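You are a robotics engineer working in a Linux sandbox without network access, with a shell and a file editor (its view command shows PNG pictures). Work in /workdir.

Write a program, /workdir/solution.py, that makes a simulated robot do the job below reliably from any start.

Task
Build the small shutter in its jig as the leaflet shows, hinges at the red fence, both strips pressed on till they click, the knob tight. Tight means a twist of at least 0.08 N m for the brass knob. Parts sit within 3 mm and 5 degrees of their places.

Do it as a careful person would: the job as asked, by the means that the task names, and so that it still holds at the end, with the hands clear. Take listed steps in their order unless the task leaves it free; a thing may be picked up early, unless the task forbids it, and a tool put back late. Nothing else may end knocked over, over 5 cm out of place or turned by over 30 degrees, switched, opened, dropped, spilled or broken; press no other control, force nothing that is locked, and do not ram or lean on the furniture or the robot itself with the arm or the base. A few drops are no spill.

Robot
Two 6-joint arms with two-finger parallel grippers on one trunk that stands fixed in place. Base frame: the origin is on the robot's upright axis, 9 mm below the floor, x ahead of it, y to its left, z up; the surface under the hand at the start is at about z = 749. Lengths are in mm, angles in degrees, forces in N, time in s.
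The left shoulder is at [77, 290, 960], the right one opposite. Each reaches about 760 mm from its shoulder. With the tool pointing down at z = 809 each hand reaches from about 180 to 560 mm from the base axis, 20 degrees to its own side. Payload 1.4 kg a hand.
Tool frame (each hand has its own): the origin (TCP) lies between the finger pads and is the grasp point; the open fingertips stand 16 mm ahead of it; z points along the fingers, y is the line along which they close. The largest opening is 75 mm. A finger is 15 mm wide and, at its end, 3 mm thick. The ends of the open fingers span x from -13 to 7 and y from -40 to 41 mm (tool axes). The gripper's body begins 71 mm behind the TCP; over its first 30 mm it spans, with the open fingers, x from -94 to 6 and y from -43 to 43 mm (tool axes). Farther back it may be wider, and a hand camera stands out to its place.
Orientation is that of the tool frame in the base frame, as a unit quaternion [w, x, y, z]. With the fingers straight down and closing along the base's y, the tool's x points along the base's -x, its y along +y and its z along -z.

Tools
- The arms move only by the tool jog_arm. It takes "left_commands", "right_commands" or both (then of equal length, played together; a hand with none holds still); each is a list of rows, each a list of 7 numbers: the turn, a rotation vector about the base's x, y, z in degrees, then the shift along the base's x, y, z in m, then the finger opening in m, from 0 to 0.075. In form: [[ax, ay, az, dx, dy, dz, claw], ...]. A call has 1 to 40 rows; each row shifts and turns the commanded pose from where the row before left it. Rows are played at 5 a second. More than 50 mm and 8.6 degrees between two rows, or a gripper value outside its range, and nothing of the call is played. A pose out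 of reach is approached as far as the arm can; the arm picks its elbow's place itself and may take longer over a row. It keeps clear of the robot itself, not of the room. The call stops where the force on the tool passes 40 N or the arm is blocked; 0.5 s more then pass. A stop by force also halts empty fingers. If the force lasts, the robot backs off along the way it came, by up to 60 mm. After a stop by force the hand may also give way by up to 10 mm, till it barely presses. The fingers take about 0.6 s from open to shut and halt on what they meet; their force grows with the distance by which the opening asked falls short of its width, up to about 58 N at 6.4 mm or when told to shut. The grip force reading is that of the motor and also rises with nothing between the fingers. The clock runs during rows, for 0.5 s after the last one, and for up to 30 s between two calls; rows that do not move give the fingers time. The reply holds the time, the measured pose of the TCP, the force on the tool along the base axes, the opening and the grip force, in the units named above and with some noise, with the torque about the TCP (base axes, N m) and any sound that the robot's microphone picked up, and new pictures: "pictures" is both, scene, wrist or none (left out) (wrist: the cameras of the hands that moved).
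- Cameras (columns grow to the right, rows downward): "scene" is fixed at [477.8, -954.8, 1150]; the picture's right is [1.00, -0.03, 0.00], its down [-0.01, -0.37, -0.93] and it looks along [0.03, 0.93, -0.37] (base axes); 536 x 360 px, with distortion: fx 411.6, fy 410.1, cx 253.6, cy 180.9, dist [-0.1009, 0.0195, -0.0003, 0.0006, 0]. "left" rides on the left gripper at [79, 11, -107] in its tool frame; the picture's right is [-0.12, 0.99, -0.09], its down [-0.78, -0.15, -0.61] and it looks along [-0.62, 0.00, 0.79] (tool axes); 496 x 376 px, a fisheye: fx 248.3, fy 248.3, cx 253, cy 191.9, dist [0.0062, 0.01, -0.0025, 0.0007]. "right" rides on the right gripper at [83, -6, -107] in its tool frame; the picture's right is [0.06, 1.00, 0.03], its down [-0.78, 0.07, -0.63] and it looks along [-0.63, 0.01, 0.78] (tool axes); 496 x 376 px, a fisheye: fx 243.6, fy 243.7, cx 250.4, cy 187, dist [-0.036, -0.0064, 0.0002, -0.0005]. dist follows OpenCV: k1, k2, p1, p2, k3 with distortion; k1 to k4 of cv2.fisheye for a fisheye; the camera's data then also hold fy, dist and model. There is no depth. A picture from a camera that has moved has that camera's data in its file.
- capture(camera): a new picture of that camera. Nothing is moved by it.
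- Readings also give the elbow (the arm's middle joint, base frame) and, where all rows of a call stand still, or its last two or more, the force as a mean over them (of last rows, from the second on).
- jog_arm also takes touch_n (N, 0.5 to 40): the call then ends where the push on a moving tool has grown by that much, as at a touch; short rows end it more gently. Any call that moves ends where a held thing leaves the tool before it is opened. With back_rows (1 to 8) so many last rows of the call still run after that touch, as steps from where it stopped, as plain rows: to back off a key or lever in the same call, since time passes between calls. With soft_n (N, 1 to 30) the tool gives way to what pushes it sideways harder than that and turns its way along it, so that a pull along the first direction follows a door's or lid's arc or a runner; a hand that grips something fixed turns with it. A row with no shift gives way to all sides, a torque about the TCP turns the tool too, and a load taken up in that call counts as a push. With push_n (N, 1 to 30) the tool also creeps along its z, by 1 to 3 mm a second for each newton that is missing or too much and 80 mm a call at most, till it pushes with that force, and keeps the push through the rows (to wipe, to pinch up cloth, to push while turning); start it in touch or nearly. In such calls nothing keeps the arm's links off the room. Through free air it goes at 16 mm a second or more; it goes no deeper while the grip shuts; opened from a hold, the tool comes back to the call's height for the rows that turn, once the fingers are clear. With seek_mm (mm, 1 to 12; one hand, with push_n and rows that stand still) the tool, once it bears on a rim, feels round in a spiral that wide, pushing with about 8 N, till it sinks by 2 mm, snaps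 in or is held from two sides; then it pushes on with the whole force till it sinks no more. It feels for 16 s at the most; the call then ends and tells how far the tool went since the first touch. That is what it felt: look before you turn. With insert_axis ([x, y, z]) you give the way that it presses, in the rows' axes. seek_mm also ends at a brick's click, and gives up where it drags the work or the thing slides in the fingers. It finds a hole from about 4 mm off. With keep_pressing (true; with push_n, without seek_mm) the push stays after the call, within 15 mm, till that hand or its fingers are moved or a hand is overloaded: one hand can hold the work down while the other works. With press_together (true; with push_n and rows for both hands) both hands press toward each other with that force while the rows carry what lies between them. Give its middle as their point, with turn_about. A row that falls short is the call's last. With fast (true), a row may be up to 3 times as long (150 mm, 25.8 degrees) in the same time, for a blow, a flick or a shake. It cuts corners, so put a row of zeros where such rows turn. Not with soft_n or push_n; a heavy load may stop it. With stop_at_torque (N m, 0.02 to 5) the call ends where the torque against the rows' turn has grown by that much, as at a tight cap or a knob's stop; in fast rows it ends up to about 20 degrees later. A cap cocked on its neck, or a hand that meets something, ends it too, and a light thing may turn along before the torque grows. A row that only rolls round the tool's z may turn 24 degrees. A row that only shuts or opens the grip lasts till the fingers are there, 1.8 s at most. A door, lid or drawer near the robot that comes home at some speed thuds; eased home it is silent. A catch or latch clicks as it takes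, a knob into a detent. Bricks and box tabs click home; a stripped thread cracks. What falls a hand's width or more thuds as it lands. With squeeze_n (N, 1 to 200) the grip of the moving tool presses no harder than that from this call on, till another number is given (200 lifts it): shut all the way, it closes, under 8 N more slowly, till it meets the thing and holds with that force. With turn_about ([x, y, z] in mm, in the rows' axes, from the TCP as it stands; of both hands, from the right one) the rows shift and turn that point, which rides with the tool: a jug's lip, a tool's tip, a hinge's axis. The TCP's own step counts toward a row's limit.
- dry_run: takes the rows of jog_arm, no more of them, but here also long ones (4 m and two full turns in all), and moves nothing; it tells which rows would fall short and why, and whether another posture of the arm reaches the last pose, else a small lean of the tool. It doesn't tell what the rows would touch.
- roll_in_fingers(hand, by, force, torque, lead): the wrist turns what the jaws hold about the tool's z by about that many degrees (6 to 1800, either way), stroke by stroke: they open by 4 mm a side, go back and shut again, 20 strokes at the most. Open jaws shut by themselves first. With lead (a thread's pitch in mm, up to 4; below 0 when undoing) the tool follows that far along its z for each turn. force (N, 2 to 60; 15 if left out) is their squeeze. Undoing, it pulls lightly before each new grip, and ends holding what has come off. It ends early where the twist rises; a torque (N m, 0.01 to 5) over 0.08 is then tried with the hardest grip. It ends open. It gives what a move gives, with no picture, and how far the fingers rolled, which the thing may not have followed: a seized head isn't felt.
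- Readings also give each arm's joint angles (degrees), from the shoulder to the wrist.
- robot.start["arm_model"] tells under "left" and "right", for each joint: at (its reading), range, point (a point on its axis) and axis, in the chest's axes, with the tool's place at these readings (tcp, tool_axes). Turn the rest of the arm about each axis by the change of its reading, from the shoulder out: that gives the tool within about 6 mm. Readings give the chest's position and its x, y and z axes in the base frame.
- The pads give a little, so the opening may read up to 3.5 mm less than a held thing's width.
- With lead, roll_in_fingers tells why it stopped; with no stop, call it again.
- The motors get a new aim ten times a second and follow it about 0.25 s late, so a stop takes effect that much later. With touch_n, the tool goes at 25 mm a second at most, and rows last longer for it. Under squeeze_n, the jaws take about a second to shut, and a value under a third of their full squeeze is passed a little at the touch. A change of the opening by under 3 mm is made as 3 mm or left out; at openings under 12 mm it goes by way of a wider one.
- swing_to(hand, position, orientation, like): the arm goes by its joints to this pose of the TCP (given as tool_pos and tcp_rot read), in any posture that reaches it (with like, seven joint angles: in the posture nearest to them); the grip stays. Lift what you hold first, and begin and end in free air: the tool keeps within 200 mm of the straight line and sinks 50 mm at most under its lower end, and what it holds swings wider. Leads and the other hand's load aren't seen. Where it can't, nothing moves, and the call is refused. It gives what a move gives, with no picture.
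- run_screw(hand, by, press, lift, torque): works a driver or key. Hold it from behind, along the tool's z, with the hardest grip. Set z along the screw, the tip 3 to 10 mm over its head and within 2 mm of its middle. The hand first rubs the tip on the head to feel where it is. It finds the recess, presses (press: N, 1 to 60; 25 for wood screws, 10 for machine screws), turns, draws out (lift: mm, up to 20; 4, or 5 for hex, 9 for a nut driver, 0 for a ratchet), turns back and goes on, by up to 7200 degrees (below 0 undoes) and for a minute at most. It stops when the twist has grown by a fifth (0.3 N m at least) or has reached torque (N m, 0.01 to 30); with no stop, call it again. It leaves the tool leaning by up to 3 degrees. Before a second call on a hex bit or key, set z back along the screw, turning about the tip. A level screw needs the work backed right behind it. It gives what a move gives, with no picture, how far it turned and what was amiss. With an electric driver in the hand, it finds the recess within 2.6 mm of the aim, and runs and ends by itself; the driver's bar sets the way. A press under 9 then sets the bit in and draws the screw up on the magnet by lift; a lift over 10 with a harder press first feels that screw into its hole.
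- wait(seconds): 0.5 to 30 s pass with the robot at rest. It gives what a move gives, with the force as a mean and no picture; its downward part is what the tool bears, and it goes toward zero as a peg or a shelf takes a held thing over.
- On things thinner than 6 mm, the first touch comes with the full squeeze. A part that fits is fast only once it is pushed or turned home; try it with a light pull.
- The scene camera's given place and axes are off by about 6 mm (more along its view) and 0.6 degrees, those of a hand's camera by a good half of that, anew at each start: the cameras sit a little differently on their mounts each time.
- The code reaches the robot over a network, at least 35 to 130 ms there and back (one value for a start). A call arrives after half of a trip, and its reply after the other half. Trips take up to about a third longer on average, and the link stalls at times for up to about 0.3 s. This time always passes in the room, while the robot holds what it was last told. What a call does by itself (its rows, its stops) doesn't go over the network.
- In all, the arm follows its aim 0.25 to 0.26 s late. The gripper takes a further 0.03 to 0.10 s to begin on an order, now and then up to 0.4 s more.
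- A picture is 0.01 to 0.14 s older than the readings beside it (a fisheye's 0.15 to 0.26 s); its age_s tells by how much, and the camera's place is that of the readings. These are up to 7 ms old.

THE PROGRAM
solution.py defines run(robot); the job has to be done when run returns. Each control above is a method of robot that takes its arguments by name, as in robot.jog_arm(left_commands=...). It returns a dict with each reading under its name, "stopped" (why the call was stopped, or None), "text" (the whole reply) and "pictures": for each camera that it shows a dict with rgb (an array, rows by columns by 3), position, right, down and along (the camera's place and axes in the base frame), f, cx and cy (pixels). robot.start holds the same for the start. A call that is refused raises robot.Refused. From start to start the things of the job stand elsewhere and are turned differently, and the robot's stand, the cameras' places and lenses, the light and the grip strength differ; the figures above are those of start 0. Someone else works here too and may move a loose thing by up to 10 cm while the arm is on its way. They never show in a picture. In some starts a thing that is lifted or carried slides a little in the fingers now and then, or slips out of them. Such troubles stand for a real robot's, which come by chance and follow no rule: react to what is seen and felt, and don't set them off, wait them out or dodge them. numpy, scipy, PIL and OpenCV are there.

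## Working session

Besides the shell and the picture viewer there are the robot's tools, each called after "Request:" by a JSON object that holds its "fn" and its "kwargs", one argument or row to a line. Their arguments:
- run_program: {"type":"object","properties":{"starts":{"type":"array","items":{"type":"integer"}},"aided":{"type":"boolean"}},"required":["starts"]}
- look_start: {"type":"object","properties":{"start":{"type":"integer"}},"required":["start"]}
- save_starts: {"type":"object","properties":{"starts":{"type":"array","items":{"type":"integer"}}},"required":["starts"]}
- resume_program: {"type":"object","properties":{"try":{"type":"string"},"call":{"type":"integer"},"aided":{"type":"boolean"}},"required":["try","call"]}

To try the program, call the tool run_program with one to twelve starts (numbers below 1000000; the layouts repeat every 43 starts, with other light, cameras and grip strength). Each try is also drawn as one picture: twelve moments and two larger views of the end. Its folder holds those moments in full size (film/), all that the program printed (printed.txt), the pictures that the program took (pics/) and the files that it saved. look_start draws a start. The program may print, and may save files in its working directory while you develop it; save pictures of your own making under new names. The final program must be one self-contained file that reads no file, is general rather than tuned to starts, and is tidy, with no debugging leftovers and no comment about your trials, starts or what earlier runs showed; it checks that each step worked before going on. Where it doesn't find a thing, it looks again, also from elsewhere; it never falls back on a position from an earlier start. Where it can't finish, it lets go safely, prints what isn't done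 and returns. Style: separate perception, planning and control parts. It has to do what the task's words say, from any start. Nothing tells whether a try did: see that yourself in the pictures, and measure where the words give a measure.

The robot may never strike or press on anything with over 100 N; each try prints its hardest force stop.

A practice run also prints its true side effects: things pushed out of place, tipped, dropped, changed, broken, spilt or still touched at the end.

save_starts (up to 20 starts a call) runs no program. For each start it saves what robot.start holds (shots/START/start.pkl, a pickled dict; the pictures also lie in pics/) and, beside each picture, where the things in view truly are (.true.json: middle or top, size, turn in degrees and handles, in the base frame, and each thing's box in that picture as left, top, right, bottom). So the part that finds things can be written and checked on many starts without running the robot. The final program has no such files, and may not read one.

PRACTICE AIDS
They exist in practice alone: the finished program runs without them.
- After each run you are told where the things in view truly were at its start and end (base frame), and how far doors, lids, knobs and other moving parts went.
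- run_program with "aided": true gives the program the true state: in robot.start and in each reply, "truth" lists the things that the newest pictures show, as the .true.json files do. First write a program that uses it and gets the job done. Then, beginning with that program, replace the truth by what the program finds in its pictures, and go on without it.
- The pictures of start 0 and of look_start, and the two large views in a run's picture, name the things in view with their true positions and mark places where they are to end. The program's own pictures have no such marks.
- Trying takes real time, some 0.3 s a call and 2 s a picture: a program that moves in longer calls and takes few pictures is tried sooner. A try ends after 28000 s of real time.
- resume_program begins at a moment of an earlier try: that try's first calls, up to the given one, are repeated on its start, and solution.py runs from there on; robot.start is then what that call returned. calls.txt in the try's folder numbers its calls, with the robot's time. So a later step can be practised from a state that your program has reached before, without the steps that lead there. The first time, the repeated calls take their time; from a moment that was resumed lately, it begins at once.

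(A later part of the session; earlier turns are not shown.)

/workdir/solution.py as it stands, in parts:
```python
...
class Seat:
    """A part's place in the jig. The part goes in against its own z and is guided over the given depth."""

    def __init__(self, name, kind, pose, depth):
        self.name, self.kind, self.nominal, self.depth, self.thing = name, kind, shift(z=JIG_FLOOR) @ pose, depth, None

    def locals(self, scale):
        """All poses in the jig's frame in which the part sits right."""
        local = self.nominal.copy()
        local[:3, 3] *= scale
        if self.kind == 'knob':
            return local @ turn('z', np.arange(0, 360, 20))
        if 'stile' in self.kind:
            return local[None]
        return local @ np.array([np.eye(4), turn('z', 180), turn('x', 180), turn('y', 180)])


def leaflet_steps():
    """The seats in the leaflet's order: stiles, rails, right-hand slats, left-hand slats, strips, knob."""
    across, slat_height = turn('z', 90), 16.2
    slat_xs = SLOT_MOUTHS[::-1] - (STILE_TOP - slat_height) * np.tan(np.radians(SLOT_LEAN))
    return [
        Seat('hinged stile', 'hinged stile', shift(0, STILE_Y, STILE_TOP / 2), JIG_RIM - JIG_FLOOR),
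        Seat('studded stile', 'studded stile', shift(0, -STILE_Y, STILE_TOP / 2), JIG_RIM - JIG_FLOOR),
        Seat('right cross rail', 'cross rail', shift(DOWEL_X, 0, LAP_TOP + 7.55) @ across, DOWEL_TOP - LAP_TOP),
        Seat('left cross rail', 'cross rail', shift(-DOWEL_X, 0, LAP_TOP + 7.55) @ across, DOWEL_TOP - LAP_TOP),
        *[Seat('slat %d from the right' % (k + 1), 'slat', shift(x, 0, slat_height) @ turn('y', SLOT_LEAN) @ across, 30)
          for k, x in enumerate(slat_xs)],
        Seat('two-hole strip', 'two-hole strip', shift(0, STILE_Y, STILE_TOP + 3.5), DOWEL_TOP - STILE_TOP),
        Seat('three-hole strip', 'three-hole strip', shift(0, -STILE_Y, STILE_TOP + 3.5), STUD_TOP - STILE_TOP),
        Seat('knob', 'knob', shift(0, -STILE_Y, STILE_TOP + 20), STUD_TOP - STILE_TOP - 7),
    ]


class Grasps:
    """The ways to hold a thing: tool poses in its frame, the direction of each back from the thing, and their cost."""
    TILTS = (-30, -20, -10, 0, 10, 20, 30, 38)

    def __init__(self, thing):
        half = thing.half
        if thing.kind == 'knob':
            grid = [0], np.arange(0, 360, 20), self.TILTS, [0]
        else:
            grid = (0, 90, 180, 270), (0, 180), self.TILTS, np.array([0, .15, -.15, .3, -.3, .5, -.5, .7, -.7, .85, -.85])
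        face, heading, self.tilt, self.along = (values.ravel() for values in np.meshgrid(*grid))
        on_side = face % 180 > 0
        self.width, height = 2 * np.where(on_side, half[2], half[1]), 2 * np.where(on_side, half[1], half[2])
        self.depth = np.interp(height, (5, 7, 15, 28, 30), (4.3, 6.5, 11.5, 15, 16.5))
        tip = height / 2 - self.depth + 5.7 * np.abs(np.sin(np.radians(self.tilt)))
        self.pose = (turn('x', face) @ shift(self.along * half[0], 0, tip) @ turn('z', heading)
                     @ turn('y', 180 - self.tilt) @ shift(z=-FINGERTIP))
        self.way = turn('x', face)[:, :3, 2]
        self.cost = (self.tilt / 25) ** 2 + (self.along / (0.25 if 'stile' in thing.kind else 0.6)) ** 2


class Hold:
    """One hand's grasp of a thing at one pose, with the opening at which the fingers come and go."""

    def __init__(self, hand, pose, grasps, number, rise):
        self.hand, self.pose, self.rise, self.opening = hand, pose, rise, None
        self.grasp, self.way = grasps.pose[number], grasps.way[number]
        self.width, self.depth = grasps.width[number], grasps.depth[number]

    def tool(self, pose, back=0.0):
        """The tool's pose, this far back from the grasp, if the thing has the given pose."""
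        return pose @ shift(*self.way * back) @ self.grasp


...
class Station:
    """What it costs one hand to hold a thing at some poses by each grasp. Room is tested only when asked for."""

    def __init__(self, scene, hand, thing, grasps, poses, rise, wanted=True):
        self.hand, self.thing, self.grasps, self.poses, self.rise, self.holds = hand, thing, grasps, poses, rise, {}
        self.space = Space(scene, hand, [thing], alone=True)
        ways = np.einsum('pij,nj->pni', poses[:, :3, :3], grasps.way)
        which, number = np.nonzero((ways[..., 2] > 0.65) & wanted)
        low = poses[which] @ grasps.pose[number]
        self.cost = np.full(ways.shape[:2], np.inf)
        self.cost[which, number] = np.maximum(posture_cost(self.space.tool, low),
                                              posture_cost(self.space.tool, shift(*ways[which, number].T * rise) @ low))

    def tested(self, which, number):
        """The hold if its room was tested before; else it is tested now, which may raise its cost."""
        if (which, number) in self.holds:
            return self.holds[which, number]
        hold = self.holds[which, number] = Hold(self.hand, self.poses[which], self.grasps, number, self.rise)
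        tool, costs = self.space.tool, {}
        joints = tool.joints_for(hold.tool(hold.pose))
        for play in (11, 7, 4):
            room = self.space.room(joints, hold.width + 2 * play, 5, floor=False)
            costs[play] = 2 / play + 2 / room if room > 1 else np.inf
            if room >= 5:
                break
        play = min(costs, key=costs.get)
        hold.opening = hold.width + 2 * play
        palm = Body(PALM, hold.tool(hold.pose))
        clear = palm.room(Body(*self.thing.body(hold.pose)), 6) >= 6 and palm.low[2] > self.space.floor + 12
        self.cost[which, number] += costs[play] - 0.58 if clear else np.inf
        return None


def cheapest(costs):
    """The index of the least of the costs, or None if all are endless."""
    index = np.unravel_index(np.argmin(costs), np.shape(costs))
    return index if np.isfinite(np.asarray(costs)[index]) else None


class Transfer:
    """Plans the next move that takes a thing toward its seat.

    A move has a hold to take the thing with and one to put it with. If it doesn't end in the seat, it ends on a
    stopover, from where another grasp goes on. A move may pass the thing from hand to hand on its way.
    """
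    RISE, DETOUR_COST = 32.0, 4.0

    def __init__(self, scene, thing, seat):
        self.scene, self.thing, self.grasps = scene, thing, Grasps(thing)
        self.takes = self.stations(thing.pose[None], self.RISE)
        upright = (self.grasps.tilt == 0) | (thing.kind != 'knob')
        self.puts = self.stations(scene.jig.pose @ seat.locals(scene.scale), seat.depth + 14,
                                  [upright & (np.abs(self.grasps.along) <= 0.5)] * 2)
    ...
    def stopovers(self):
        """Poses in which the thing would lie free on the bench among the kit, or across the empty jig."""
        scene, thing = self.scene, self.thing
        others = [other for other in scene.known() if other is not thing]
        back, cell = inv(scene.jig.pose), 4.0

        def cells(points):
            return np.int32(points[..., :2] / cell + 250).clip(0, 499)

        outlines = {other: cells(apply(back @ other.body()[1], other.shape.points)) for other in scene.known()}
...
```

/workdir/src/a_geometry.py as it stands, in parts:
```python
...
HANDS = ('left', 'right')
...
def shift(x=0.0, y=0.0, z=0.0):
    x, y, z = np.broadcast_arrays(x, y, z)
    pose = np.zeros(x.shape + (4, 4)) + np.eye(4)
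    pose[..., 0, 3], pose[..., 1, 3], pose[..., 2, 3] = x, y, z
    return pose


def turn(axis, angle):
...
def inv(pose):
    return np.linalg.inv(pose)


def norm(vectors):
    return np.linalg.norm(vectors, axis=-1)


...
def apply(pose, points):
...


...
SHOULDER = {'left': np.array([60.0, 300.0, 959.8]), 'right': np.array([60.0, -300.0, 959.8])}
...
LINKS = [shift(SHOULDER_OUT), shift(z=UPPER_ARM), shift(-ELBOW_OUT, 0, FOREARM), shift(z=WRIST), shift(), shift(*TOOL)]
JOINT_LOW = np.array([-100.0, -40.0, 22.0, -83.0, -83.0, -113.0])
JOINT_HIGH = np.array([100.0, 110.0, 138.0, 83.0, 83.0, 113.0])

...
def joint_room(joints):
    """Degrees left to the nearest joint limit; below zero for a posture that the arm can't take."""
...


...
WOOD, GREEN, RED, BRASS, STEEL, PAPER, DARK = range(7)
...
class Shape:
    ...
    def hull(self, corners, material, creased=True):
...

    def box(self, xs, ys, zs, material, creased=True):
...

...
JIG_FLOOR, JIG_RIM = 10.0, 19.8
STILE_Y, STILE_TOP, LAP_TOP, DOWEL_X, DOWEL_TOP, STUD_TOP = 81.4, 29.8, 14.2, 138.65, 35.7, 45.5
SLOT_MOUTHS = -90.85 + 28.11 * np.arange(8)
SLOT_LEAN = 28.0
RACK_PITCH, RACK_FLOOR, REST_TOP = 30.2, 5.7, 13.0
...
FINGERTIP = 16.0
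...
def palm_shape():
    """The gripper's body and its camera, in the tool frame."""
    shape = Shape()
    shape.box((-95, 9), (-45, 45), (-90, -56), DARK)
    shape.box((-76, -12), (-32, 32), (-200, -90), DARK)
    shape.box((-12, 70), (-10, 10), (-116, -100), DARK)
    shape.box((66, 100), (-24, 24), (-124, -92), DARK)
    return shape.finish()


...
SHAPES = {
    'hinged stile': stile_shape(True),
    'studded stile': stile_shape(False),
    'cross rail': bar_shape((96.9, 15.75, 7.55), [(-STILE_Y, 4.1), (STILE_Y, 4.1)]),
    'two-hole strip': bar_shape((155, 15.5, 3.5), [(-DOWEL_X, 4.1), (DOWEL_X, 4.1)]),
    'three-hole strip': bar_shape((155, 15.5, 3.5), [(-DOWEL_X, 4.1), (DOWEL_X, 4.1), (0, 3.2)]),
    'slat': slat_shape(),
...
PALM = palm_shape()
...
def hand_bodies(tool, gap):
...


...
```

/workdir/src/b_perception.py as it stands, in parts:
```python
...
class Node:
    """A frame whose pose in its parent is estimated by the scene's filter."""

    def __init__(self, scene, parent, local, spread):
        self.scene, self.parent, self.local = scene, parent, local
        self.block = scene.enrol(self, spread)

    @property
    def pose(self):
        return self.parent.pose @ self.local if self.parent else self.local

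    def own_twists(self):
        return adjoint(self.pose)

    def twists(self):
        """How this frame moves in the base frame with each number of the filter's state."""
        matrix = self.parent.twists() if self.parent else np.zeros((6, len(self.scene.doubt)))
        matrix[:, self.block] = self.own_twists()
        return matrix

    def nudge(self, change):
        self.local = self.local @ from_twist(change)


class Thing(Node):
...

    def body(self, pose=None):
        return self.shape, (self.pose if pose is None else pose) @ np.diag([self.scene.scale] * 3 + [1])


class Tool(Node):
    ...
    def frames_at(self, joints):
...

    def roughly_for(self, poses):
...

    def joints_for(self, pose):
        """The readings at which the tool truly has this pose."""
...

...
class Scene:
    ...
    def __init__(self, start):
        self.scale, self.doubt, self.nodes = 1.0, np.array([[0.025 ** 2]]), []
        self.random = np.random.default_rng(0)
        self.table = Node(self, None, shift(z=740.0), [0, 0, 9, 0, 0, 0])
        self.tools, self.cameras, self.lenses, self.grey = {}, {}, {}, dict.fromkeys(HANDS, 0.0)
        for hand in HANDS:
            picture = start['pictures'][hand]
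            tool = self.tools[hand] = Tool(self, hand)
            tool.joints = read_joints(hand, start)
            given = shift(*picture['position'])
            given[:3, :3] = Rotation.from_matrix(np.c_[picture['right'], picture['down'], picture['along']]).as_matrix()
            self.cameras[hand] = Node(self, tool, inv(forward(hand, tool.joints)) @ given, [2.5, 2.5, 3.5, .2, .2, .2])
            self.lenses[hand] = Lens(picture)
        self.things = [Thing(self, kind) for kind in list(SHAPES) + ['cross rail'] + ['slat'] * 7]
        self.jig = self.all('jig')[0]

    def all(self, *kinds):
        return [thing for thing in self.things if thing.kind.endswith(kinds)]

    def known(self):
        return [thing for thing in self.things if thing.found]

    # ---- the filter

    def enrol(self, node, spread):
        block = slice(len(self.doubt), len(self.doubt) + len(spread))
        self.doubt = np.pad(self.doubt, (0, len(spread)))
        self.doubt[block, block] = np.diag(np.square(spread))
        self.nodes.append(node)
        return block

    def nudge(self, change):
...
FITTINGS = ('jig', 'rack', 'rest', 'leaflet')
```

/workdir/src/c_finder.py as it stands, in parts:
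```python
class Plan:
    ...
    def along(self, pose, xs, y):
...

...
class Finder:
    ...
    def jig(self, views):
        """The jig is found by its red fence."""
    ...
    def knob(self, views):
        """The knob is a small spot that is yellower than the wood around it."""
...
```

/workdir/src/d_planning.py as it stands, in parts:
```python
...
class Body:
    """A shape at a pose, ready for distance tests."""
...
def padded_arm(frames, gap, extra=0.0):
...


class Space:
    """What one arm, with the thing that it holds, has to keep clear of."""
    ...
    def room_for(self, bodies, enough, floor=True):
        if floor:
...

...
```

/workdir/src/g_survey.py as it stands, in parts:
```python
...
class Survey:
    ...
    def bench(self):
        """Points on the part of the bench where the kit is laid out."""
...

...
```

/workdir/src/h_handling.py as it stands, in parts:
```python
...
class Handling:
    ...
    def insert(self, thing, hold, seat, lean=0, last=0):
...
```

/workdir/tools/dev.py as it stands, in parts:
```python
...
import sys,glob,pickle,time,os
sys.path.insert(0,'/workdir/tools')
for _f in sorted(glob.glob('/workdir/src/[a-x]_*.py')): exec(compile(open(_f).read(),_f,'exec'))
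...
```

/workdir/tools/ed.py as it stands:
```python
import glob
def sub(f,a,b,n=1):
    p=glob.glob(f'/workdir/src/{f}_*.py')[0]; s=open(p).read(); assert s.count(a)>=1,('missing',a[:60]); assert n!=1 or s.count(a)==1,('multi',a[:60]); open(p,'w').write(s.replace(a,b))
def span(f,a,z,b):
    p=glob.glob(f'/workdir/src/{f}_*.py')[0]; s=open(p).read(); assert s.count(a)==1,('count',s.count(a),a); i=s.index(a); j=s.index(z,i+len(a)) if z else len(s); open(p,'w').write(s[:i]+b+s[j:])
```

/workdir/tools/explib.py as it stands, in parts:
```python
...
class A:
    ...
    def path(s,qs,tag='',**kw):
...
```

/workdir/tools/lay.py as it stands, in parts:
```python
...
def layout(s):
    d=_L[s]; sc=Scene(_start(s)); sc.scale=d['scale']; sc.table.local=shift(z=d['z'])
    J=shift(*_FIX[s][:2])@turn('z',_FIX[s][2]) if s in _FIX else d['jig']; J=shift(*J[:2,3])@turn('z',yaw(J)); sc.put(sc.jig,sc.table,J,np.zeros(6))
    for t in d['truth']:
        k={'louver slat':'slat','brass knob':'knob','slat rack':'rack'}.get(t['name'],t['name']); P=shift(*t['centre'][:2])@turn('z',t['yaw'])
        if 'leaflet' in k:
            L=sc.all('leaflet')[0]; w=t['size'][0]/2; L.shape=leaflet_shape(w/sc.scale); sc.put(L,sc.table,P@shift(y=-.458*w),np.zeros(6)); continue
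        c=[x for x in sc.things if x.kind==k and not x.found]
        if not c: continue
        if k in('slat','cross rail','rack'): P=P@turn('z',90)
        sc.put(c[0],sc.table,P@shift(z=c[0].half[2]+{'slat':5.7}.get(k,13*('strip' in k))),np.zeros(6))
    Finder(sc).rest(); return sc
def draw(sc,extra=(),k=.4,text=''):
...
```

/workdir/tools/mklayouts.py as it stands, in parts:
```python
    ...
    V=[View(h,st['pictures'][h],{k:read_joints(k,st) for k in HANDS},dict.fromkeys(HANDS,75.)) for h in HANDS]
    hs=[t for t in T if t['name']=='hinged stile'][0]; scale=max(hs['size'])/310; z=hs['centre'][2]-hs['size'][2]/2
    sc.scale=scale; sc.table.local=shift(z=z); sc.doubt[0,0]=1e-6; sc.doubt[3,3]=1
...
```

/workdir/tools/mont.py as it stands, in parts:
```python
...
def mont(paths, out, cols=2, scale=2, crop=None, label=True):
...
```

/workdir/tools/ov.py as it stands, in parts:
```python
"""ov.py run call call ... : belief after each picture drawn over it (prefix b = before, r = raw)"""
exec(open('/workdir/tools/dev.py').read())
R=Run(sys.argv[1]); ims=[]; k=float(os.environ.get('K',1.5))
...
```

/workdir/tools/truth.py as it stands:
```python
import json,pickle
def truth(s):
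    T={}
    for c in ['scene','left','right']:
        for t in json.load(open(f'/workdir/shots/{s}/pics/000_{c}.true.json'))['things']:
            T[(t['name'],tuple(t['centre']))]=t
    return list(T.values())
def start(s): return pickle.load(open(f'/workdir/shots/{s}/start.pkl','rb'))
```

View /workdir/view/o.png

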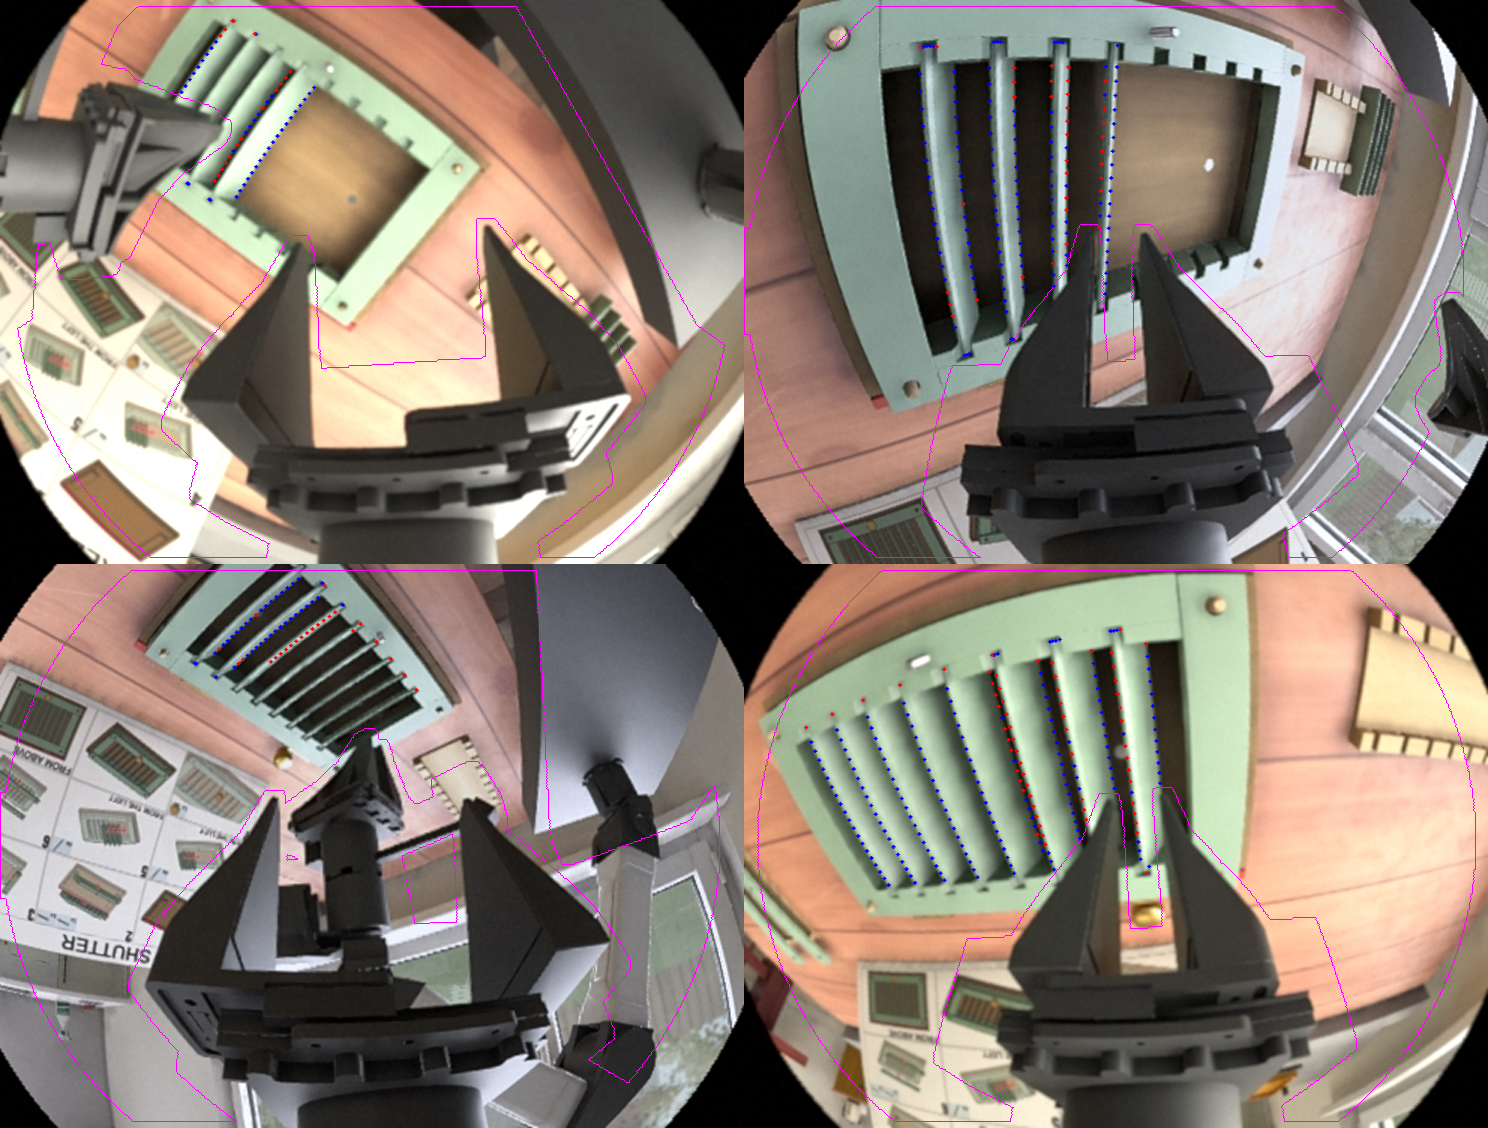

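```bash
cd /workdir && cp -r src src_old1 && cat > src/e_transfer.py <<'E'


def symmetries(kind):
    """The turns in its own frame after which a part looks the same."""
    if kind == 'knob':
        return turn('z', np.arange(0, 360, 15))
    return np.array([np.eye(4), turn('z', 180), turn('x', 180), turn('y', 180)])[:1 if 'stile' in kind else 4]


def rolled(half, lean):
    """How a bar of this half size moves in its own frame as it is rolled over a lower edge."""
    y, z = np.sign(lean) * (2.5 - half[1]), 2.5 - half[2]
    return shift(0, y, z) @ turn('x', lean) @ shift(0, -y, -z)


def upper_face(pose):
    """The quarter turns about its length that bring a part's z nearest to straight up."""
    return turn('x', -90 * round(np.degrees(np.arctan2(pose[2, 1], pose[2, 2])) / 90))


class Seat:
    """A part's place in the jig. The part goes in against its own z and is guided over the given depth.

    It may come in rolled about its length by one of the leans, and then falls level when it is let go.
    """

    def __init__(self, scene, name, kind, pose, depth, leans=(0,)):
        self.scene, self.name, self.kind, self.depth, self.leans = scene, name, kind, depth, np.array(leans)
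        self.nominal, self.thing = shift(z=JIG_FLOOR) @ pose, None

    @property
    def local(self):
        return shift(*self.nominal[:3, 3] * (self.scene.scale - 1)) @ self.nominal

    @property
    def pose(self):
        return self.scene.jig.pose @ self.local

    def way_in(self, lean):
        """The part's poses against the seat, from where it is lined up to where it is let go."""
        leaning = rolled(SHAPES[self.kind].half, lean)
        if self.kind != 'slat':
            return [shift(z=self.depth + 7) @ leaning, shift(z=KNOB_THREAD * (self.kind == 'knob')) @ leaning]
        last = 13 + abs(lean) / 4
        one_end_first = (-3.5, 42, 5), (-3.5, 29, 5), (4.5, 28, 5), (4.5, last + 1, 2), (0, last, 0)
        return [turn('x', SLOT_LEAN - SLAT_LEAN) @ shift(x, 0, z) @ leaning @ turn('y', pitch)
                for x, z, pitch in one_end_first]


def leaflet_steps(scene):
    """The seats in the leaflet's order: stiles, rails, right-hand slats, left-hand slats, strips, knob."""
    across, slat_height, sides = turn('z', 90), 16.1, np.linspace(-1, 1, 7)
    slat_xs = SLOT_MOUTHS[::-1] - (STILE_TOP - slat_height) * np.tan(np.radians(SLOT_LEAN))
    return [
        *[Seat(scene, kind, kind, shift(0, y, STILE_TOP / 2), JIG_RIM - JIG_FLOOR, 9 * sides)
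          for kind, y in (('hinged stile', STILE_Y), ('studded stile', -STILE_Y))],
        *[Seat(scene, side + ' cross rail', 'cross rail', shift(x, 0, LAP_TOP + 7.55) @ across, DOWEL_TOP - LAP_TOP)
          for side, x in (('right', DOWEL_X), ('left', -DOWEL_X))],
        *[Seat(scene, 'slat %d from the right' % (k + 1), 'slat', shift(x, 0, slat_height) @ turn('y', SLAT_LEAN) @ across,
               28, range(-28, 5, 4)) for k, x in enumerate(slat_xs)],
        *[Seat(scene, kind, kind, shift(0, y, STILE_TOP + 3.5), top - STILE_TOP, 7.5 * sides)
          for kind, y, top in (('two-hole strip', STILE_Y, DOWEL_TOP), ('three-hole strip', -STILE_Y, STUD_TOP))],
        Seat(scene, 'knob', 'knob', shift(0, -STILE_Y, STILE_TOP + 20), STUD_TOP - STILE_TOP - 7),
    ]


class Grasps:
    """The ways to hold a thing: tool poses in its frame, the direction of each back from the thing, and their cost."""
    TILTS = (-30, -20, -10, 0, 10, 20, 30, 38, 44)

    def __init__(self, thing):
        half = thing.half
        if thing.kind == 'knob':
            grid = [0], np.arange(0, 360, 15), self.TILTS + (47, 50), [0]
        else:
            grid = (0, 90, 180, 270), (0, 180), self.TILTS, np.array([0, .15, -.15, .3, -.3, .5, -.5, .7, -.7, .85, -.85])
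        face, heading, self.tilt, self.along = (values.ravel() for values in np.meshgrid(*grid))
        on_side = face % 180 > 0
        self.width, height = 2 * np.where(on_side, half[2], half[1]), 2 * np.where(on_side, half[1], half[2])
        self.depth = np.interp(height, (5, 7, 15, 28, 30), (4.3, 6.5, 11.5, 15, 16.5))
        tip = height / 2 - self.depth + 5.7 * np.abs(np.sin(np.radians(self.tilt)))
        self.pose = (turn('x', face) @ shift(self.along * half[0], 0, tip) @ turn('z', heading)
                     @ turn('y', 180 - self.tilt) @ shift(z=-FINGERTIP))
        self.way = turn('x', face)[:, :3, 2]
        self.cost = (self.tilt / 25) ** 2 + (self.along / (0.25 if 'stile' in thing.kind else 0.6)) ** 2
        self.cost[np.abs(self.along) * half[0] > 120] = np.inf

    def adopt(self, grasp):
        """Replaces the grasp that is most like the given one by it, and tells its number."""
        number = (norm((self.pose - grasp)[:, :3, 3]) + 30 * norm(self.pose - grasp.T.T)[:, :0].sum(1)
                  + 30 * norm((self.pose - grasp)[:, :3, :3].swapaxes(1, 2)) @ [1, 3, 1]).argmin()
        self.pose[number], self.cost[number] = grasp, 0
        return number


class Hold:
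    """One hand's grasp of a thing at one pose, with the opening at which the fingers come and go."""

    def __init__(self, hand, pose, grasps, number, rise, which=0):
        self.hand, self.pose, self.rise, self.which = hand, pose, rise, which
        self.grasp, self.way = grasps.pose[number], grasps.way[number]
        self.width, self.depth, self.opening = grasps.width[number], grasps.depth[number], grasps.width[number] + 22

    def tool(self, pose, back=0.0):
        """The tool's pose, this far back from the grasp, if the thing has the given pose."""
        return pose @ shift(*self.way * back) @ self.grasp


def posture_cost(tool, poses):
    """Grows as the joints near their limits and the elbow comes straight."""
    joints = tool.roughly_for(poses)
    room = np.fmin(joint_room(joints), (joints[..., 2] - 27) / 2)
    return np.where(room > 3.5, 7 / room.clip(3.5, 25), np.inf)


def cheapest(costs):
    """The index of the least of the costs, or None if all are endless."""
    index = np.unravel_index(np.argmin(costs), np.shape(costs))
    return index if np.isfinite(np.asarray(costs)[index]) else None


class Station:
    """What it costs one hand to hold a thing at some poses by each grasp. Room is tested only when asked for."""

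    def __init__(self, scene, hand, thing, grasps, poses, rise, costs):
        self.hand, self.thing, self.grasps, self.poses, self.rise, self.holds = hand, thing, grasps, poses, rise, {}
        self.space = Space(scene, hand, [thing], alone=True)
        ways = np.einsum('pij,nj->pni', poses[:, :3, :3], grasps.way)
        self.cost = np.where(ways[..., 2] > 0.65, costs, np.inf)
        which, number = np.nonzero(np.isfinite(self.cost))
        low = poses[which] @ grasps.pose[number]
        self.cost[which, number] += np.maximum(posture_cost(self.space.tool, low),
                                               posture_cost(self.space.tool, shift(*ways[which, number].T * rise) @ low))

    def tested(self, number, which=None):
        """The hold if its room was tested before; else it is tested now, which may raise its cost."""
        which = self.cost[:, number].argmin() if which is None else which
        if (which, number) in self.holds:
            return self.holds[which, number]
        hold = self.holds[which, number] = Hold(self.hand, self.poses[which], self.grasps, number, self.rise, which)
        tool, costs = self.space.tool, {}
        joints = tool.joints_for(hold.tool(hold.pose))
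        for play in (11, 7, 4):
            room = self.space.room(joints, hold.width + 2 * play, 5, floor=False)
            costs[play] = 2 / play + 2 / room if room > 1 else np.inf
            if room >= 5:
                break
        play = min(costs, key=costs.get)
        hold.opening = hold.width + 2 * play
        palm = Body(PALM, hold.tool(hold.pose))
        clear = palm.room(Body(*self.thing.body(hold.pose)), 6) >= 6 and palm.low[2] > self.space.floor + 10
        self.cost[which, number] += costs[play] - 0.58 if clear else np.inf
        return None


class Transfer:
    """Plans the next move that takes a thing toward its seat.

    A move has a hold to take the thing with and one to put it with. If it doesn't end in the seat, it ends on a
    stopover, from where another grasp goes on. A move may pass the thing from hand to hand on its way.
    """
    RISE, DETOUR_COST, FAR_COST = 32.0, 4.0, 40.0
    TAKING_LEAN = {'stile': 15, 'rail': 12, 'strip': 5, 'slat': 0, 'knob': 0}

    def __init__(self, scene, thing, seat):
        self.scene, self.thing, self.seat, self.grasps = scene, thing, seat, Grasps(thing)
        self.takes = self.in_hand() if thing.held else self.at_rest()
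        alike, grasps = symmetries(thing.kind), self.grasps
        ways = [seat.way_in(lean) for lean in seat.leans]
        costs = 2 * (seat.leans / np.abs(seat.leans).max(initial=1)).repeat(len(alike))[:, None] ** 2
        costs = costs + grasps.cost + (grasps.along / 0.4) ** 2
        costs[:, (grasps.tilt != 0) & (thing.kind == 'knob')] = np.inf
        self.puts = self.stations(np.vstack([seat.pose @ way[-1] @ alike for way in ways]),
                                  norm((ways[0][0] - ways[0][-1])[:3, 3]) + 4, [costs] * 2)

    def stations(self, poses, rise, costs):
        return [Station(self.scene, hand, self.thing, self.grasps, poses, rise, cost) for hand, cost in zip(HANDS, costs)]

    def at_rest(self):
        """A lying part can be taken by fingers that lean a little; it rolls up to them as they shut."""
        thing, face = self.thing, upper_face(self.thing.pose)
        most = self.TAKING_LEAN[thing.kind.split()[-1]]
        shares = np.linspace(-1, 1, 7) if most else np.zeros(1)
        poses = thing.pose @ face @ rolled(np.abs(thing.half @ face[:3, :3]), most * shares) @ inv(face)
        return self.stations(poses, self.RISE, [self.grasps.cost + 3 * shares[:, None] ** 2] * 2)

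    def in_hand(self):
        thing = self.thing
        number, stations = self.grasps.adopt(inv(thing.local)), self.stations(thing.pose[None], 0, [np.inf] * 2)
        station = stations[HANDS.index(thing.parent.hand)]
        station.cost[0, number], station.holds[0, number] = 0, Hold(station.hand, thing.pose, self.grasps, number, 0)
        return stations

    def best(self):
        moves = [self.direct()]
        detours = [self.hand_to_hand, self.by_stopover][::1 if self.thing.kind == 'slat' else -1]
        for detour, too_dear in zip(detours, (self.DETOUR_COST + 3, self.FAR_COST)):
            if all(move.cost > too_dear for move in filter(None, moves)):
                moves.append(detour())
        return min(filter(None, moves), key=lambda move: move.cost, default=None)

    def move(self, cost, take, put, passing=None, seated=True):
        return SimpleNamespace(thing=self.thing, cost=cost, take=take, put=put, passing=passing, seated=seated)

    def direct(self):
        while True:
            costs = np.array([take.cost.min(0) + put.cost.min(0) for take, put in zip(self.takes, self.puts)])
            if not cheapest(costs):
                return None
            side, number = cheapest(costs)
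            take, put = self.takes[side].tested(number), self.puts[side].tested(number)
            if take and put:
                return self.move(costs.min(), take, put)

    def stopovers(self):
        """Poses in which the thing would lie free on the bench among the kit, or across the empty jig."""
        scene, thing = self.scene, self.thing
        others = [other for other in scene.known() if other is not thing]
        back, cell = inv(scene.jig.pose), 4.0

        def cells(points):
            return np.int32(points[..., :2] / cell + 250).clip(0, 499)

        free = np.zeros((500, 500), np.uint8)
        cv2.fillConvexPoly(free, cv2.convexHull(cells(scene.bench)), 1)
        for other in others:
            cv2.fillConvexPoly(free, cv2.convexHull(cells(apply(back @ other.body()[1], other.shape.points))), 0)
        x, y, heading = (values.ravel() for values in np.meshgrid(
            np.arange(-500, 501, 20), np.arange(-160, 300, 20), np.arange(0, 360, 15)))
        flat = inv(upper_face(thing.pose))
        spots = shift(x, y, np.abs(flat[2, :3]) @ thing.half) @ turn('z', heading)
        spine = (spots @ shift(np.linspace(-1, 1, 13) * (thing.half[0] - 10))[:, None])[..., :3, 3]
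        room = cv2.distanceTransform(free, cv2.DIST_L2, 5).T[tuple(cells(spine).T)].min(1) * cell
        poses = spots[room > 30] @ flat
        if thing.half[0] > 130 and all(other.parent is not scene.jig or other.kind in FITTINGS for other in others):
            across = (np.abs(x) <= 80) & (y == 0) & (np.abs(heading % 180 - 90) <= 30)
            on_rim = shift(z=JIG_RIM * scene.scale) @ spots[across] @ flat
            space = Space(scene, HANDS[0], [thing, scene.jig], alone=True)
            clear = [space.room_for([Body(*thing.body(scene.jig.pose @ pose))], 12) >= 12 for pose in on_rim]
            poses = np.vstack([poses, on_rim[clear]])
        return scene.jig.pose @ poses[np.random.default_rng(0).permutation(len(poses))[:1500]]

    def by_stopover(self):
        poses = self.stopovers()
        if not len(poses):
            return None
        downs = self.stations(poses, self.RISE, [np.where(take.cost.min(0) < np.inf, 0, np.inf) for take in self.takes])
        ups = self.stations(poses, self.RISE + 12, [np.where(put.cost.min(0) < np.inf, 0, np.inf) for put in self.puts])
        far = self.FAR_COST + norm(poses[:, :3, 3] - self.scene.jig.pose[:3, 3]) / 20
        while True:
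            first = np.hstack([take.cost.min(0) + down.cost for take, down in zip(self.takes, downs)])
            second = np.hstack([2 * up.cost + put.cost.min(0) for up, put in zip(ups, self.puts)])
            costs = first.min(1) + np.minimum(second.min(1), far)
            if not cheapest(costs):
                return None
            which = costs.argmin()
            side, number = divmod(first[which].argmin(), len(self.grasps.cost))
            holds = [self.takes[side].tested(number), downs[side].tested(number, which)]
            if cheapest(second[which]):
                side, number = divmod(second[which].argmin(), len(self.grasps.cost))
                holds += [ups[side].tested(number, which), self.puts[side].tested(number)]
            if all(holds):
                return self.move(costs.min() + self.DETOUR_COST, *holds[:2], seated=False)

    def hand_to_hand(self):
        grasps, meeting = self.grasps, Meeting(self.scene, self.thing, self.grasps)
        apart = np.abs(grasps.along[:, None] - grasps.along) * self.thing.half[0]
        fitting = np.where((apart > 48) & (grasps.way @ grasps.way.T < 0.5), self.DETOUR_COST, np.inf)
        pairs = np.array([fitting, fitting])
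        for _ in range(600):
            costs = pairs + [take.cost.min(0)[:, None] + put.cost.min(0) for take, put in zip(self.takes, self.puts[::-1])]
            if not cheapest(costs):
                break
            side, first, second = cheapest(costs)
            take, put = self.takes[side].tested(first), self.puts[1 - side].tested(second)
            if take and put:
                passing = meeting.holds((take.hand, first), (put.hand, second))
                if passing:
                    return self.move(costs.min(), take, put, passing)
                pairs[side, first, second] = np.inf
        return None


class Meeting:
    """Finds poses in the air at which both hands can hold a thing."""
    APPROACH = 45.0

    def __init__(self, scene, thing, grasps):
        self.scene, self.grasps, self.costs, random = scene, grasps, {}, np.random.default_rng(0)
        self.poses = scene.table.pose @ shift(*random.uniform((260, -130, 110), (470, 130, 260), (20000, 3)).T)
        self.poses[:, :3, :3] = Rotation.from_quat(random.normal(size=(len(self.poses), 4))).as_matrix()
        self.spaces = {hand: Space(scene, hand, [thing], alone=True) for hand in HANDS}
        self.thing = thing

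    def cost(self, hand, number):
        if (hand, number) not in self.costs:
            grasps = [shift(*self.grasps.way[number] * back) @ self.grasps.pose[number] for back in (0, self.APPROACH)]
            self.costs[hand, number] = sum(posture_cost(self.scene.tools[hand], self.poses @ grasp) for grasp in grasps)
        return self.costs[hand, number]

    def holds(self, *sides):
        """Holds for two sides, each a hand and the number of its grasp, or None."""
        hands = [[Body(*body) for body in hand_bodies(self.grasps.pose[number], self.grasps.width[number] + 22)]
                 for _, number in sides]
        if any(one.room(two, 32) < 32 for one, two in itertools.product(*hands)):
            return None
        costs = sum(self.cost(*side) for side in sides) + self.poses[:, 2, 3] / 300
        for pose in self.poses[np.argsort(costs)[:min(20, np.isfinite(costs).sum())]]:
            holds = [Hold(hand, pose, self.grasps, number, self.APPROACH) for hand, number in sides]
            tools = [self.scene.tools[hold.hand] for hold in holds]
            arms = [padded_arm(tool.frames_at(tool.joints_for(hold.tool(pose))), hold.opening)
                    for tool, hold in zip(tools, holds)]
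            if (all(one.room(two, 32) >= 32 for one, two in itertools.product(*arms))
                    and all(self.spaces[hold.hand].room_for(arm + [Body(*self.thing.body(pose))], 30) >= 30
                            for hold, arm in zip(holds, arms))):
                return holds
        return None


def plan_drag(scene, thing):
    """For a part beyond grasping: a hand, its pose against the part with the fingertips on top, and a shift."""
    random, count = np.random.default_rng(0), 4000
    face = upper_face(thing.pose)
    top = thing.pose @ face @ shift(random.uniform(-0.5, 0.5, count) * thing.half[0], 0, np.abs(thing.half @ face[:3, 2]))
    hand = min(HANDS, key=lambda hand: norm(thing.pose[:3, 3] - SHOULDER[hand]))
    away = (thing.pose[:3, 3] - SHOULDER[hand]) * [1, 1, 0]
    outward = np.degrees(np.arctan2(away[1], away[0]))
    heading, tilt, roll, course, length = random.uniform((-25, 30, -100, -70, 30), (25, 64, 100, 70, 170), (count, 5)).T
    tools = (shift(*top[:, :3, 3].T) @ shift(z=3) @ turn('z', outward + heading) @ turn('y', 180 - tilt)
             @ turn('z', roll) @ shift(z=-FINGERTIP))
    pulls = -length[:, None] * turn('z', outward + course)[:, :3, 0]
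    space = Space(scene, hand, [thing], alone=True)
    costs = sum(posture_cost(space.tool, shift(*pulls.T * share) @ shift(z=rise) @ tools)
                for share in (0, 1) for rise in (-15, 30)) + norm(away + pulls).clip(450) / 15 + tilt / 40

    def free(tool, pull):
        palm = Body(PALM, tool)
        return (palm.low[2] > space.floor + 14 and palm.room(Body(*thing.body()), 8) >= 8
                and all(space.room_for([Body(*thing.body(moved @ thing.pose))], 8, floor=False) >= 8
                        and space.room(space.tool.joints_for(moved @ tool), 0, 8, floor=False) >= 8
                        for moved in shift(*np.outer(pull, np.linspace(1, 0.1, 7)))))

    for k in np.argsort(costs)[:np.isfinite(costs).sum()]:
        if free(tools[k], pulls[k]):
            return SimpleNamespace(thing=thing, hand=hand, touch=inv(thing.pose) @ tools[k], pull=pulls[k], cost=costs[k])
    return None
E
python3 - <<'E'
import sys; sys.path.insert(0,'/workdir/tools')
from ed import *
sub('e',"""        number = (norm((self.pose - grasp)[:, :3, 3]) + 30 * norm(self.pose - grasp.T.T)[:, :0].sum(1)
                  + 30 * norm((self.pose - grasp)[:, :3, :3].swapaxes(1, 2)) @ [1, 3, 1]).argmin()""",
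"""        number = (norm((self.pose - grasp).swapaxes(1, 2)) @ [30, 90, 30, 1]).argmin()""")
sub('a',"JOINT_LOW = np.array([-100.0, -40.0, 22.0, -83.0, -83.0, -113.0])\nJOINT_HIGH = np.array([100.0, 110.0, 138.0, 83.0, 83.0, 113.0])",
"JOINT_LOW = np.array([-100.0, -40.0, 22.0, -85.0, -85.0, -115.0])\nJOINT_HIGH = np.array([100.0, 110.0, 139.0, 85.0, 85.0, 115.0])")
sub('a',"SLOT_LEAN = 28.0","SLOT_LEAN, SLAT_LEAN, KNOB_THREAD = 28.0, 33.0, 4.0")
sub('a',"    shape.box((-12, 70), (-10, 10), (-116, -100), DARK)\n    shape.box((66, 100), (-24, 24), (-124, -92), DARK)",
"    shape.box((-12, 80), (-12, 12), (-124, -108), DARK)\n    shape.hull([(x, y, z) for x, z in ((70, -115), (93, -97), (111, -119), (88, -137)) for y in (-26, 26)], DARK)")
sub('b',"    def body(self, pose=None):","    @property\n    def held(self):\n        return isinstance(self.parent, Tool)\n\n    def body(self, pose=None):")
sub('b',"        self.jig = self.all('jig')[0]\n","        self.jig, self.bench = self.all('jig')[0], None\n")
sub('b',"    # ---- the filter\n","""    def mark_bench(self):
        \"\"\"Notes the outline of all that is known, in the jig's frame: within it there surely is bench.\"\"\"
        points = np.vstack([apply(inv(self.jig.pose) @ thing.body()[1], thing.shape.points) for thing in self.known()])
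        self.bench = points[ConvexHull(points[:, :2]).vertices]

    # ---- the filter
""")
E
sed -i 's/Finder(sc).rest(); return sc/Finder(sc).rest(); sc.mark_bench(); return sc/' tools/lay.py
cat > tools/cover.py <<'E'
exec(open('/workdir/tools/dev.py').read()); exec(open('/workdir/tools/lay.py').read())
def desc(h):
    z=h.grasp[:3,2]; x=h.grasp[:3,0]; tip=apply(h.grasp,[0,0,16])
    return '%s%+d/%+d'%(h.hand[0],round(np.degrees(np.arcsin(-x@h.way))),round(tip[0]*np.sign(x[0])))
for s in sys.argv[1:]:
    sc=layout(int(s)); t0=time.time(); o=[]
    for seat in leaflet_steps(sc):
        txt=''
        for it in range(5):
            c=[t for t in sc.all(seat.kind) if t.parent is not sc.jig]
            if seat.kind=='slat': c=sorted(c,key=lambda t:t.pose[1,3])[:1]
            ms=list(filter(None,[Transfer(sc,t,seat).best() for t in c]))
            if not ms:
                ds=list(filter(None,[plan_drag(sc,t) for t in c])); t=c[0]
                if ds and seat.kind not in('knob','slat'):
                    d=min(ds,key=lambda d:d.cost); d.thing.local=shift(*d.pull)@d.thing.local; txt+='D%d '%norm(d.pull); continue
                txt+='NONE'; break
            m=min(ms,key=lambda x:x.cost); t=m.thing; txt+=(desc(m.take)+':%d'%m.cost if m.cost>5 and not m.passing else m.take.hand[0])+('~' if m.passing else '')+('' if m.seated else '>')
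            if m.seated: break
            sc.put(t,sc.table,inv(sc.table.pose)@m.put.pose,np.zeros(6))
        sc.put(t,sc.jig,seat.local,np.zeros(6)); o.append(txt)
    print(s,', '.join(o[:2]),'|',', '.join(o[2:4]),'|',''.join(o[4:12]),'|',', '.join(o[12:14]),'|',o[14],'%.0fs'%(time.time()-t0),flush=True)
E
(timeout 550 python3 tools/cover.py $(seq 0 2 42) > /tmp/c0.txt 2>&1 &  timeout 550 python3 tools/cover.py $(seq 1 2 42) > /tmp/c1.txt 2>&1; wait); sort -n /tmp/c0.txt /tmp/c1.txt
```

```text
0 r, r+20/+23:8>r | l+30/+28:5, l | r+38/+0:6l~llllll | r, r | r+30/+0:7>r 2s
1 r+20/+0:7>l, r | l, l | NONElllllll | r+10/+48:8>l, r | l+38/+0:8>l 3s
2 r+38/+24:9>l, r+38/+24:60>r+38/+24:60>r+38/+24:60>r+38/+24:60>r+38/+24:60> | l, l | l-30/-23:6l-20/-38:7llllll | r~, r+38/+24:7 | NONE 2s
3 r+10/-23:8>r, r+38/+0:12>r | l+38/+15:6, l | l~l+20/+11:5llllll | r, r | r+30/+0:6>r 5s
4 r, r | l+0/+0:5>r, D165 l | rrr+20/+0:5l~l~l~ll | r, r | r 6s
5 l, r+20/+24:10>r | l, l | llllllll | r, r | l 1s
6 r+0/-23:6>r, r+20/+0:8>r | l, l | llllllll | r, r | r+20/+0:6>r 3s
7 r, r | l+20/+29:8>r, l+44/+15:8 | rrrl~l+10/-11:5lll | r, r | r 4s
8 r+20/+0:7>l, r+10/+0:18>l+44/+47:12>l | l+38/+15:6, l | r+30/+22:6r+38/+0:5l+10/+0:5lllll | r+20/+23:14>l+44/+78:10, r | NONE 6s
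9 r, r | r+20/-15:7, l | rrrrl~lll | r, r | r 3s
10 r+0/+24:7>r, r+0/+0:5>r | l+38/+0:6, D97 l | l+30/+11:6l+30/+0:5llllll | r, r | r+20/+0:6>r 5s
11 r+10/+46:8>l, r+10/+0:14>l+44/+23:9 | l, l+38/+0:8 | llllllll | r, r | NONE 3s
12 r, r+10/+0:12>r | l~, l | l~l~l~l~llll | r+38/+24:7, r | l+47/+0:9>l 8s
13 l, r+30/+0:11>l+38/+23:7 | l, l+30/+0:5 | llllllll | r+30/+78:11>l+38/+23:6, r+38/+23:6 | NONE 2s
14 r+20/+23:7>l, r+20/+0:11>l+38/+23:7 | l, l | NONENONEllllll | r+20/+45:10>l+38/+45:6, r | l+47/+0:11>l 5s
15 r, r+0/+0:8>r | l~, D152 D141 l | r+30/+22:6l~l~l~l+30/+11:6l+30/+11:5l+30/+0:5l | r, r | r+20/+0:6>r 10s
16 r, r | l, l | llllllll | r, r | l 0s
17 l, l+30/+0:5 | l, D156 l | llllllll | r, r | r 2s
18 r, r | r+30/+15:7>r, l | rrl~l+20/-11:5llll | r, r | r 3s
19 r-20/-23:5, r+0/+0:12>l+44/+23:10 | l+0/+0:6>r, l+20/+15:5 | l~l~l+20/+22:6lllll | r, r | NONE 7s
20 r+10/+0:5>l, l+30/+0:6 | l, l | llllllll | r, r | r 1s
21 r+30/+23:13>l, r+20/+0:8>r | l, l+30/+14:7 | l+20/+11:5lllllll | r+10/+46:7>l, r | l+38/+0:9>l 4s
22 r+20/+0:7>l, l+38/+23:10 | l, l+44/+47:10>l | llllllll | r+30/+23:6, r | l+38/+0:8>l 3s
23 r, r+10/+0:5 | l+10/+14:7>r, D164 l | rrrrrr+38/+0:6l~l~ | r, r | r+20/+0:6>r 6s
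24 r+0/+0:5>r, r+0/+0:5>r | l, l | rlllllll | r, r | r 0s
25 r, r+0/+0:12>r-10/-47:8 | l+44/+29:9, D160 l | l~l+30/+0:6l+20/+11:5lllll | r, r | r+20/+0:6>r 5s
26 r, r-10/+0:5>r | l, l | llllllll | r, r | r 0s
27 r, r | l~, D157 r+30/+29:8 | rr+30/+22:6l~l~l~l+30/+11:6l+30/+11:5l+30/+11:5 | r, r | r+38/+0:7>r 6s
28 r+10/+0:6>l, r+20/+0:12>l+38/+23:8 | l, l+44/+81:14>l | llllllll | r+30/+23:5, r | r+44/+0:8>r 3s
29 r+0/+0:7>r, r+10/+0:6>r | D44 l+38/+15:8, D158 l+30/+15:8 | l~l+30/+11:6l+30/+0:5lllll | r, r | r+38/+0:8>r 6s
30 r, r | l~, r+30/+30:8 | rrrr+30/+11:5l+30/+0:6l+20/+11:5ll | r, r | r+20/+0:6>r 4s
31 r, r | l+30/+28:5, l | rrllllll | r, r | r+20/+0:6>r 3s
32 r, r | l, l | l+20/+0:6lllllll | r, r | r+44/+0:8>r 1s
33 r, r | r+30/+70:9>r, l+38/+30:7 | rrrrl~l~l+20/+23:6l | r, r | r 3s
34 r, r | l+20/+29:7>r, l | l~l~l+20/+22:6lllll | r, r | r 2s
35 r+20/+0:8>r, r+10/+0:6>r | r+44/+81:14>r, D151 l | l~l~l+30/+0:5lllll | r, r | r+44/+0:9>r 5s
36 r+30/+0:5, r | l+44/+48:10>r, l+38/+14:6 | l~l~l+30/+11:6l+30/+0:5llll | r+30/+23:5, r | r+30/+0:7>r 5s
37 r, r-10/+0:7>r | l, l | llllllll | r, r | r+20/+0:6>r 3s
38 r, r+44/+23:16>l-10/-46:6 | l, l+30/+0:5 | l~lllllll | r, r | r+20/+0:6>r 3s
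39 r, r | l~, l+44/+69:12>l | rl-20/-23:5l-20/-23:5lllll | r, r | r+30/+0:7>r 5s
40 r+30/+0:12>r+0/-23:5, r+20/+0:56>r+20/+0:55>r+20/+0:55>r+20/+0:55>r+20/+0:55> | l~, D93 l+20/-49:8 | l~l~l~l+30/+11:6l+30/+0:5lll | r+30/+23:6, r | NONE 7s
41 r, r-10/-23:10>r | l+30/+82:9>r, l+10/+14:5 | l~l~l+30/+11:6l+30/+0:5llll | r, r | r+30/+0:7>r 6s
42 l, r-10/+0:9>r | l, l | llllllll | r, r | l+30/+0:7>l 2s
```

```bash
cd /workdir && python3 - <<'E'
import sys; sys.path.insert(0,'/workdir/tools')
from ed import *
sub('e',"        far = self.FAR_COST + norm(poses[:, :3, 3] - self.scene.jig.pose[:3, 3]) / 20\n",
"""        unlike = (poses[:, None] - self.seat.pose @ symmetries(self.thing.kind)).swapaxes(2, 3)
        far = self.FAR_COST + (norm(unlike) ** 2 @ [5, 0, 0, 1e-4]).min(1)
""")
E
cat > /tmp/t6.py <<'E'
exec(open('/workdir/tools/dev.py').read()); exec(open('/workdir/tools/lay.py').read())
ims=[]
for s in (1,14,2,8,11,13,19,40):
    sc=layout(s); S=leaflet_steps(sc); ims.append(draw(sc,text=str(s),k=.42))
    T=Transfer(sc,sc.all('knob')[0],S[14]); print(s,[t.cost.min() for t in T.takes+T.puts],len(T.stopovers()),end=' '); T.best(); print([t.cost.min() for t in T.takes+T.puts])
    T=Transfer(sc,sc.all('slat')[0],S[4]); print('   ',[t.cost.min() for t in T.takes+T.puts])
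mont(ims,'/workdir/view/o.png',2,1)
E
rm view/o.png; python3 /tmp/t6.py | sed 's/np.float64//g; s/\(\.[0-9]\)[0-9]*/\1/g'
```

```text
1 [(2.8), (2.8), (0.2), (1.6)] 1500 [(2.8), (2.8), (0.2), (1.6)]
    [(0.2), (inf), (1.4), (0.4)]
14 [(4.2), (inf), (0.2), (0.6)] 1500 [(4.7), (inf), (0.2), (0.6)]
    [(0.3), (inf), (2.2), (0.5)]
2 [(3.9), (inf), (0.2), (inf)] 1500 [(3.9), (inf), (0.2), (inf)]
    [(0.4), (inf), (3.3), (2.7)]
8 [(1.8), (3.6), (0.2), (0.3)] 1500 [(2.9), (3.6), (0.2), (0.3)]
    [(0.4), (inf), (4.2), (0.5)]
11 [(inf), (inf), (0.2), (0.3)] 1500 [(inf), (inf), (0.2), (0.3)]
    [(0.2), (inf), (3.0), (0.2)]
13 [(3.7), (5.6), (0.2), (inf)] 1500 [(3.7), (5.6), (0.2), (inf)]
    [(0.2), (inf), (2.4), (1.1)]
19 [(2.7), (0.5), (0.3), (0.2)] 290 [(2.7), (1.7), (0.3), (0.2)]
    [(0.2), (inf), (5.2), (0.2)]
40 [(inf), (4.3), (0.6), (0.2)] 1500 [(inf), (4.3), (0.6), (0.2)]
    [(0.4), (inf), (8.8), (0.4)]
```

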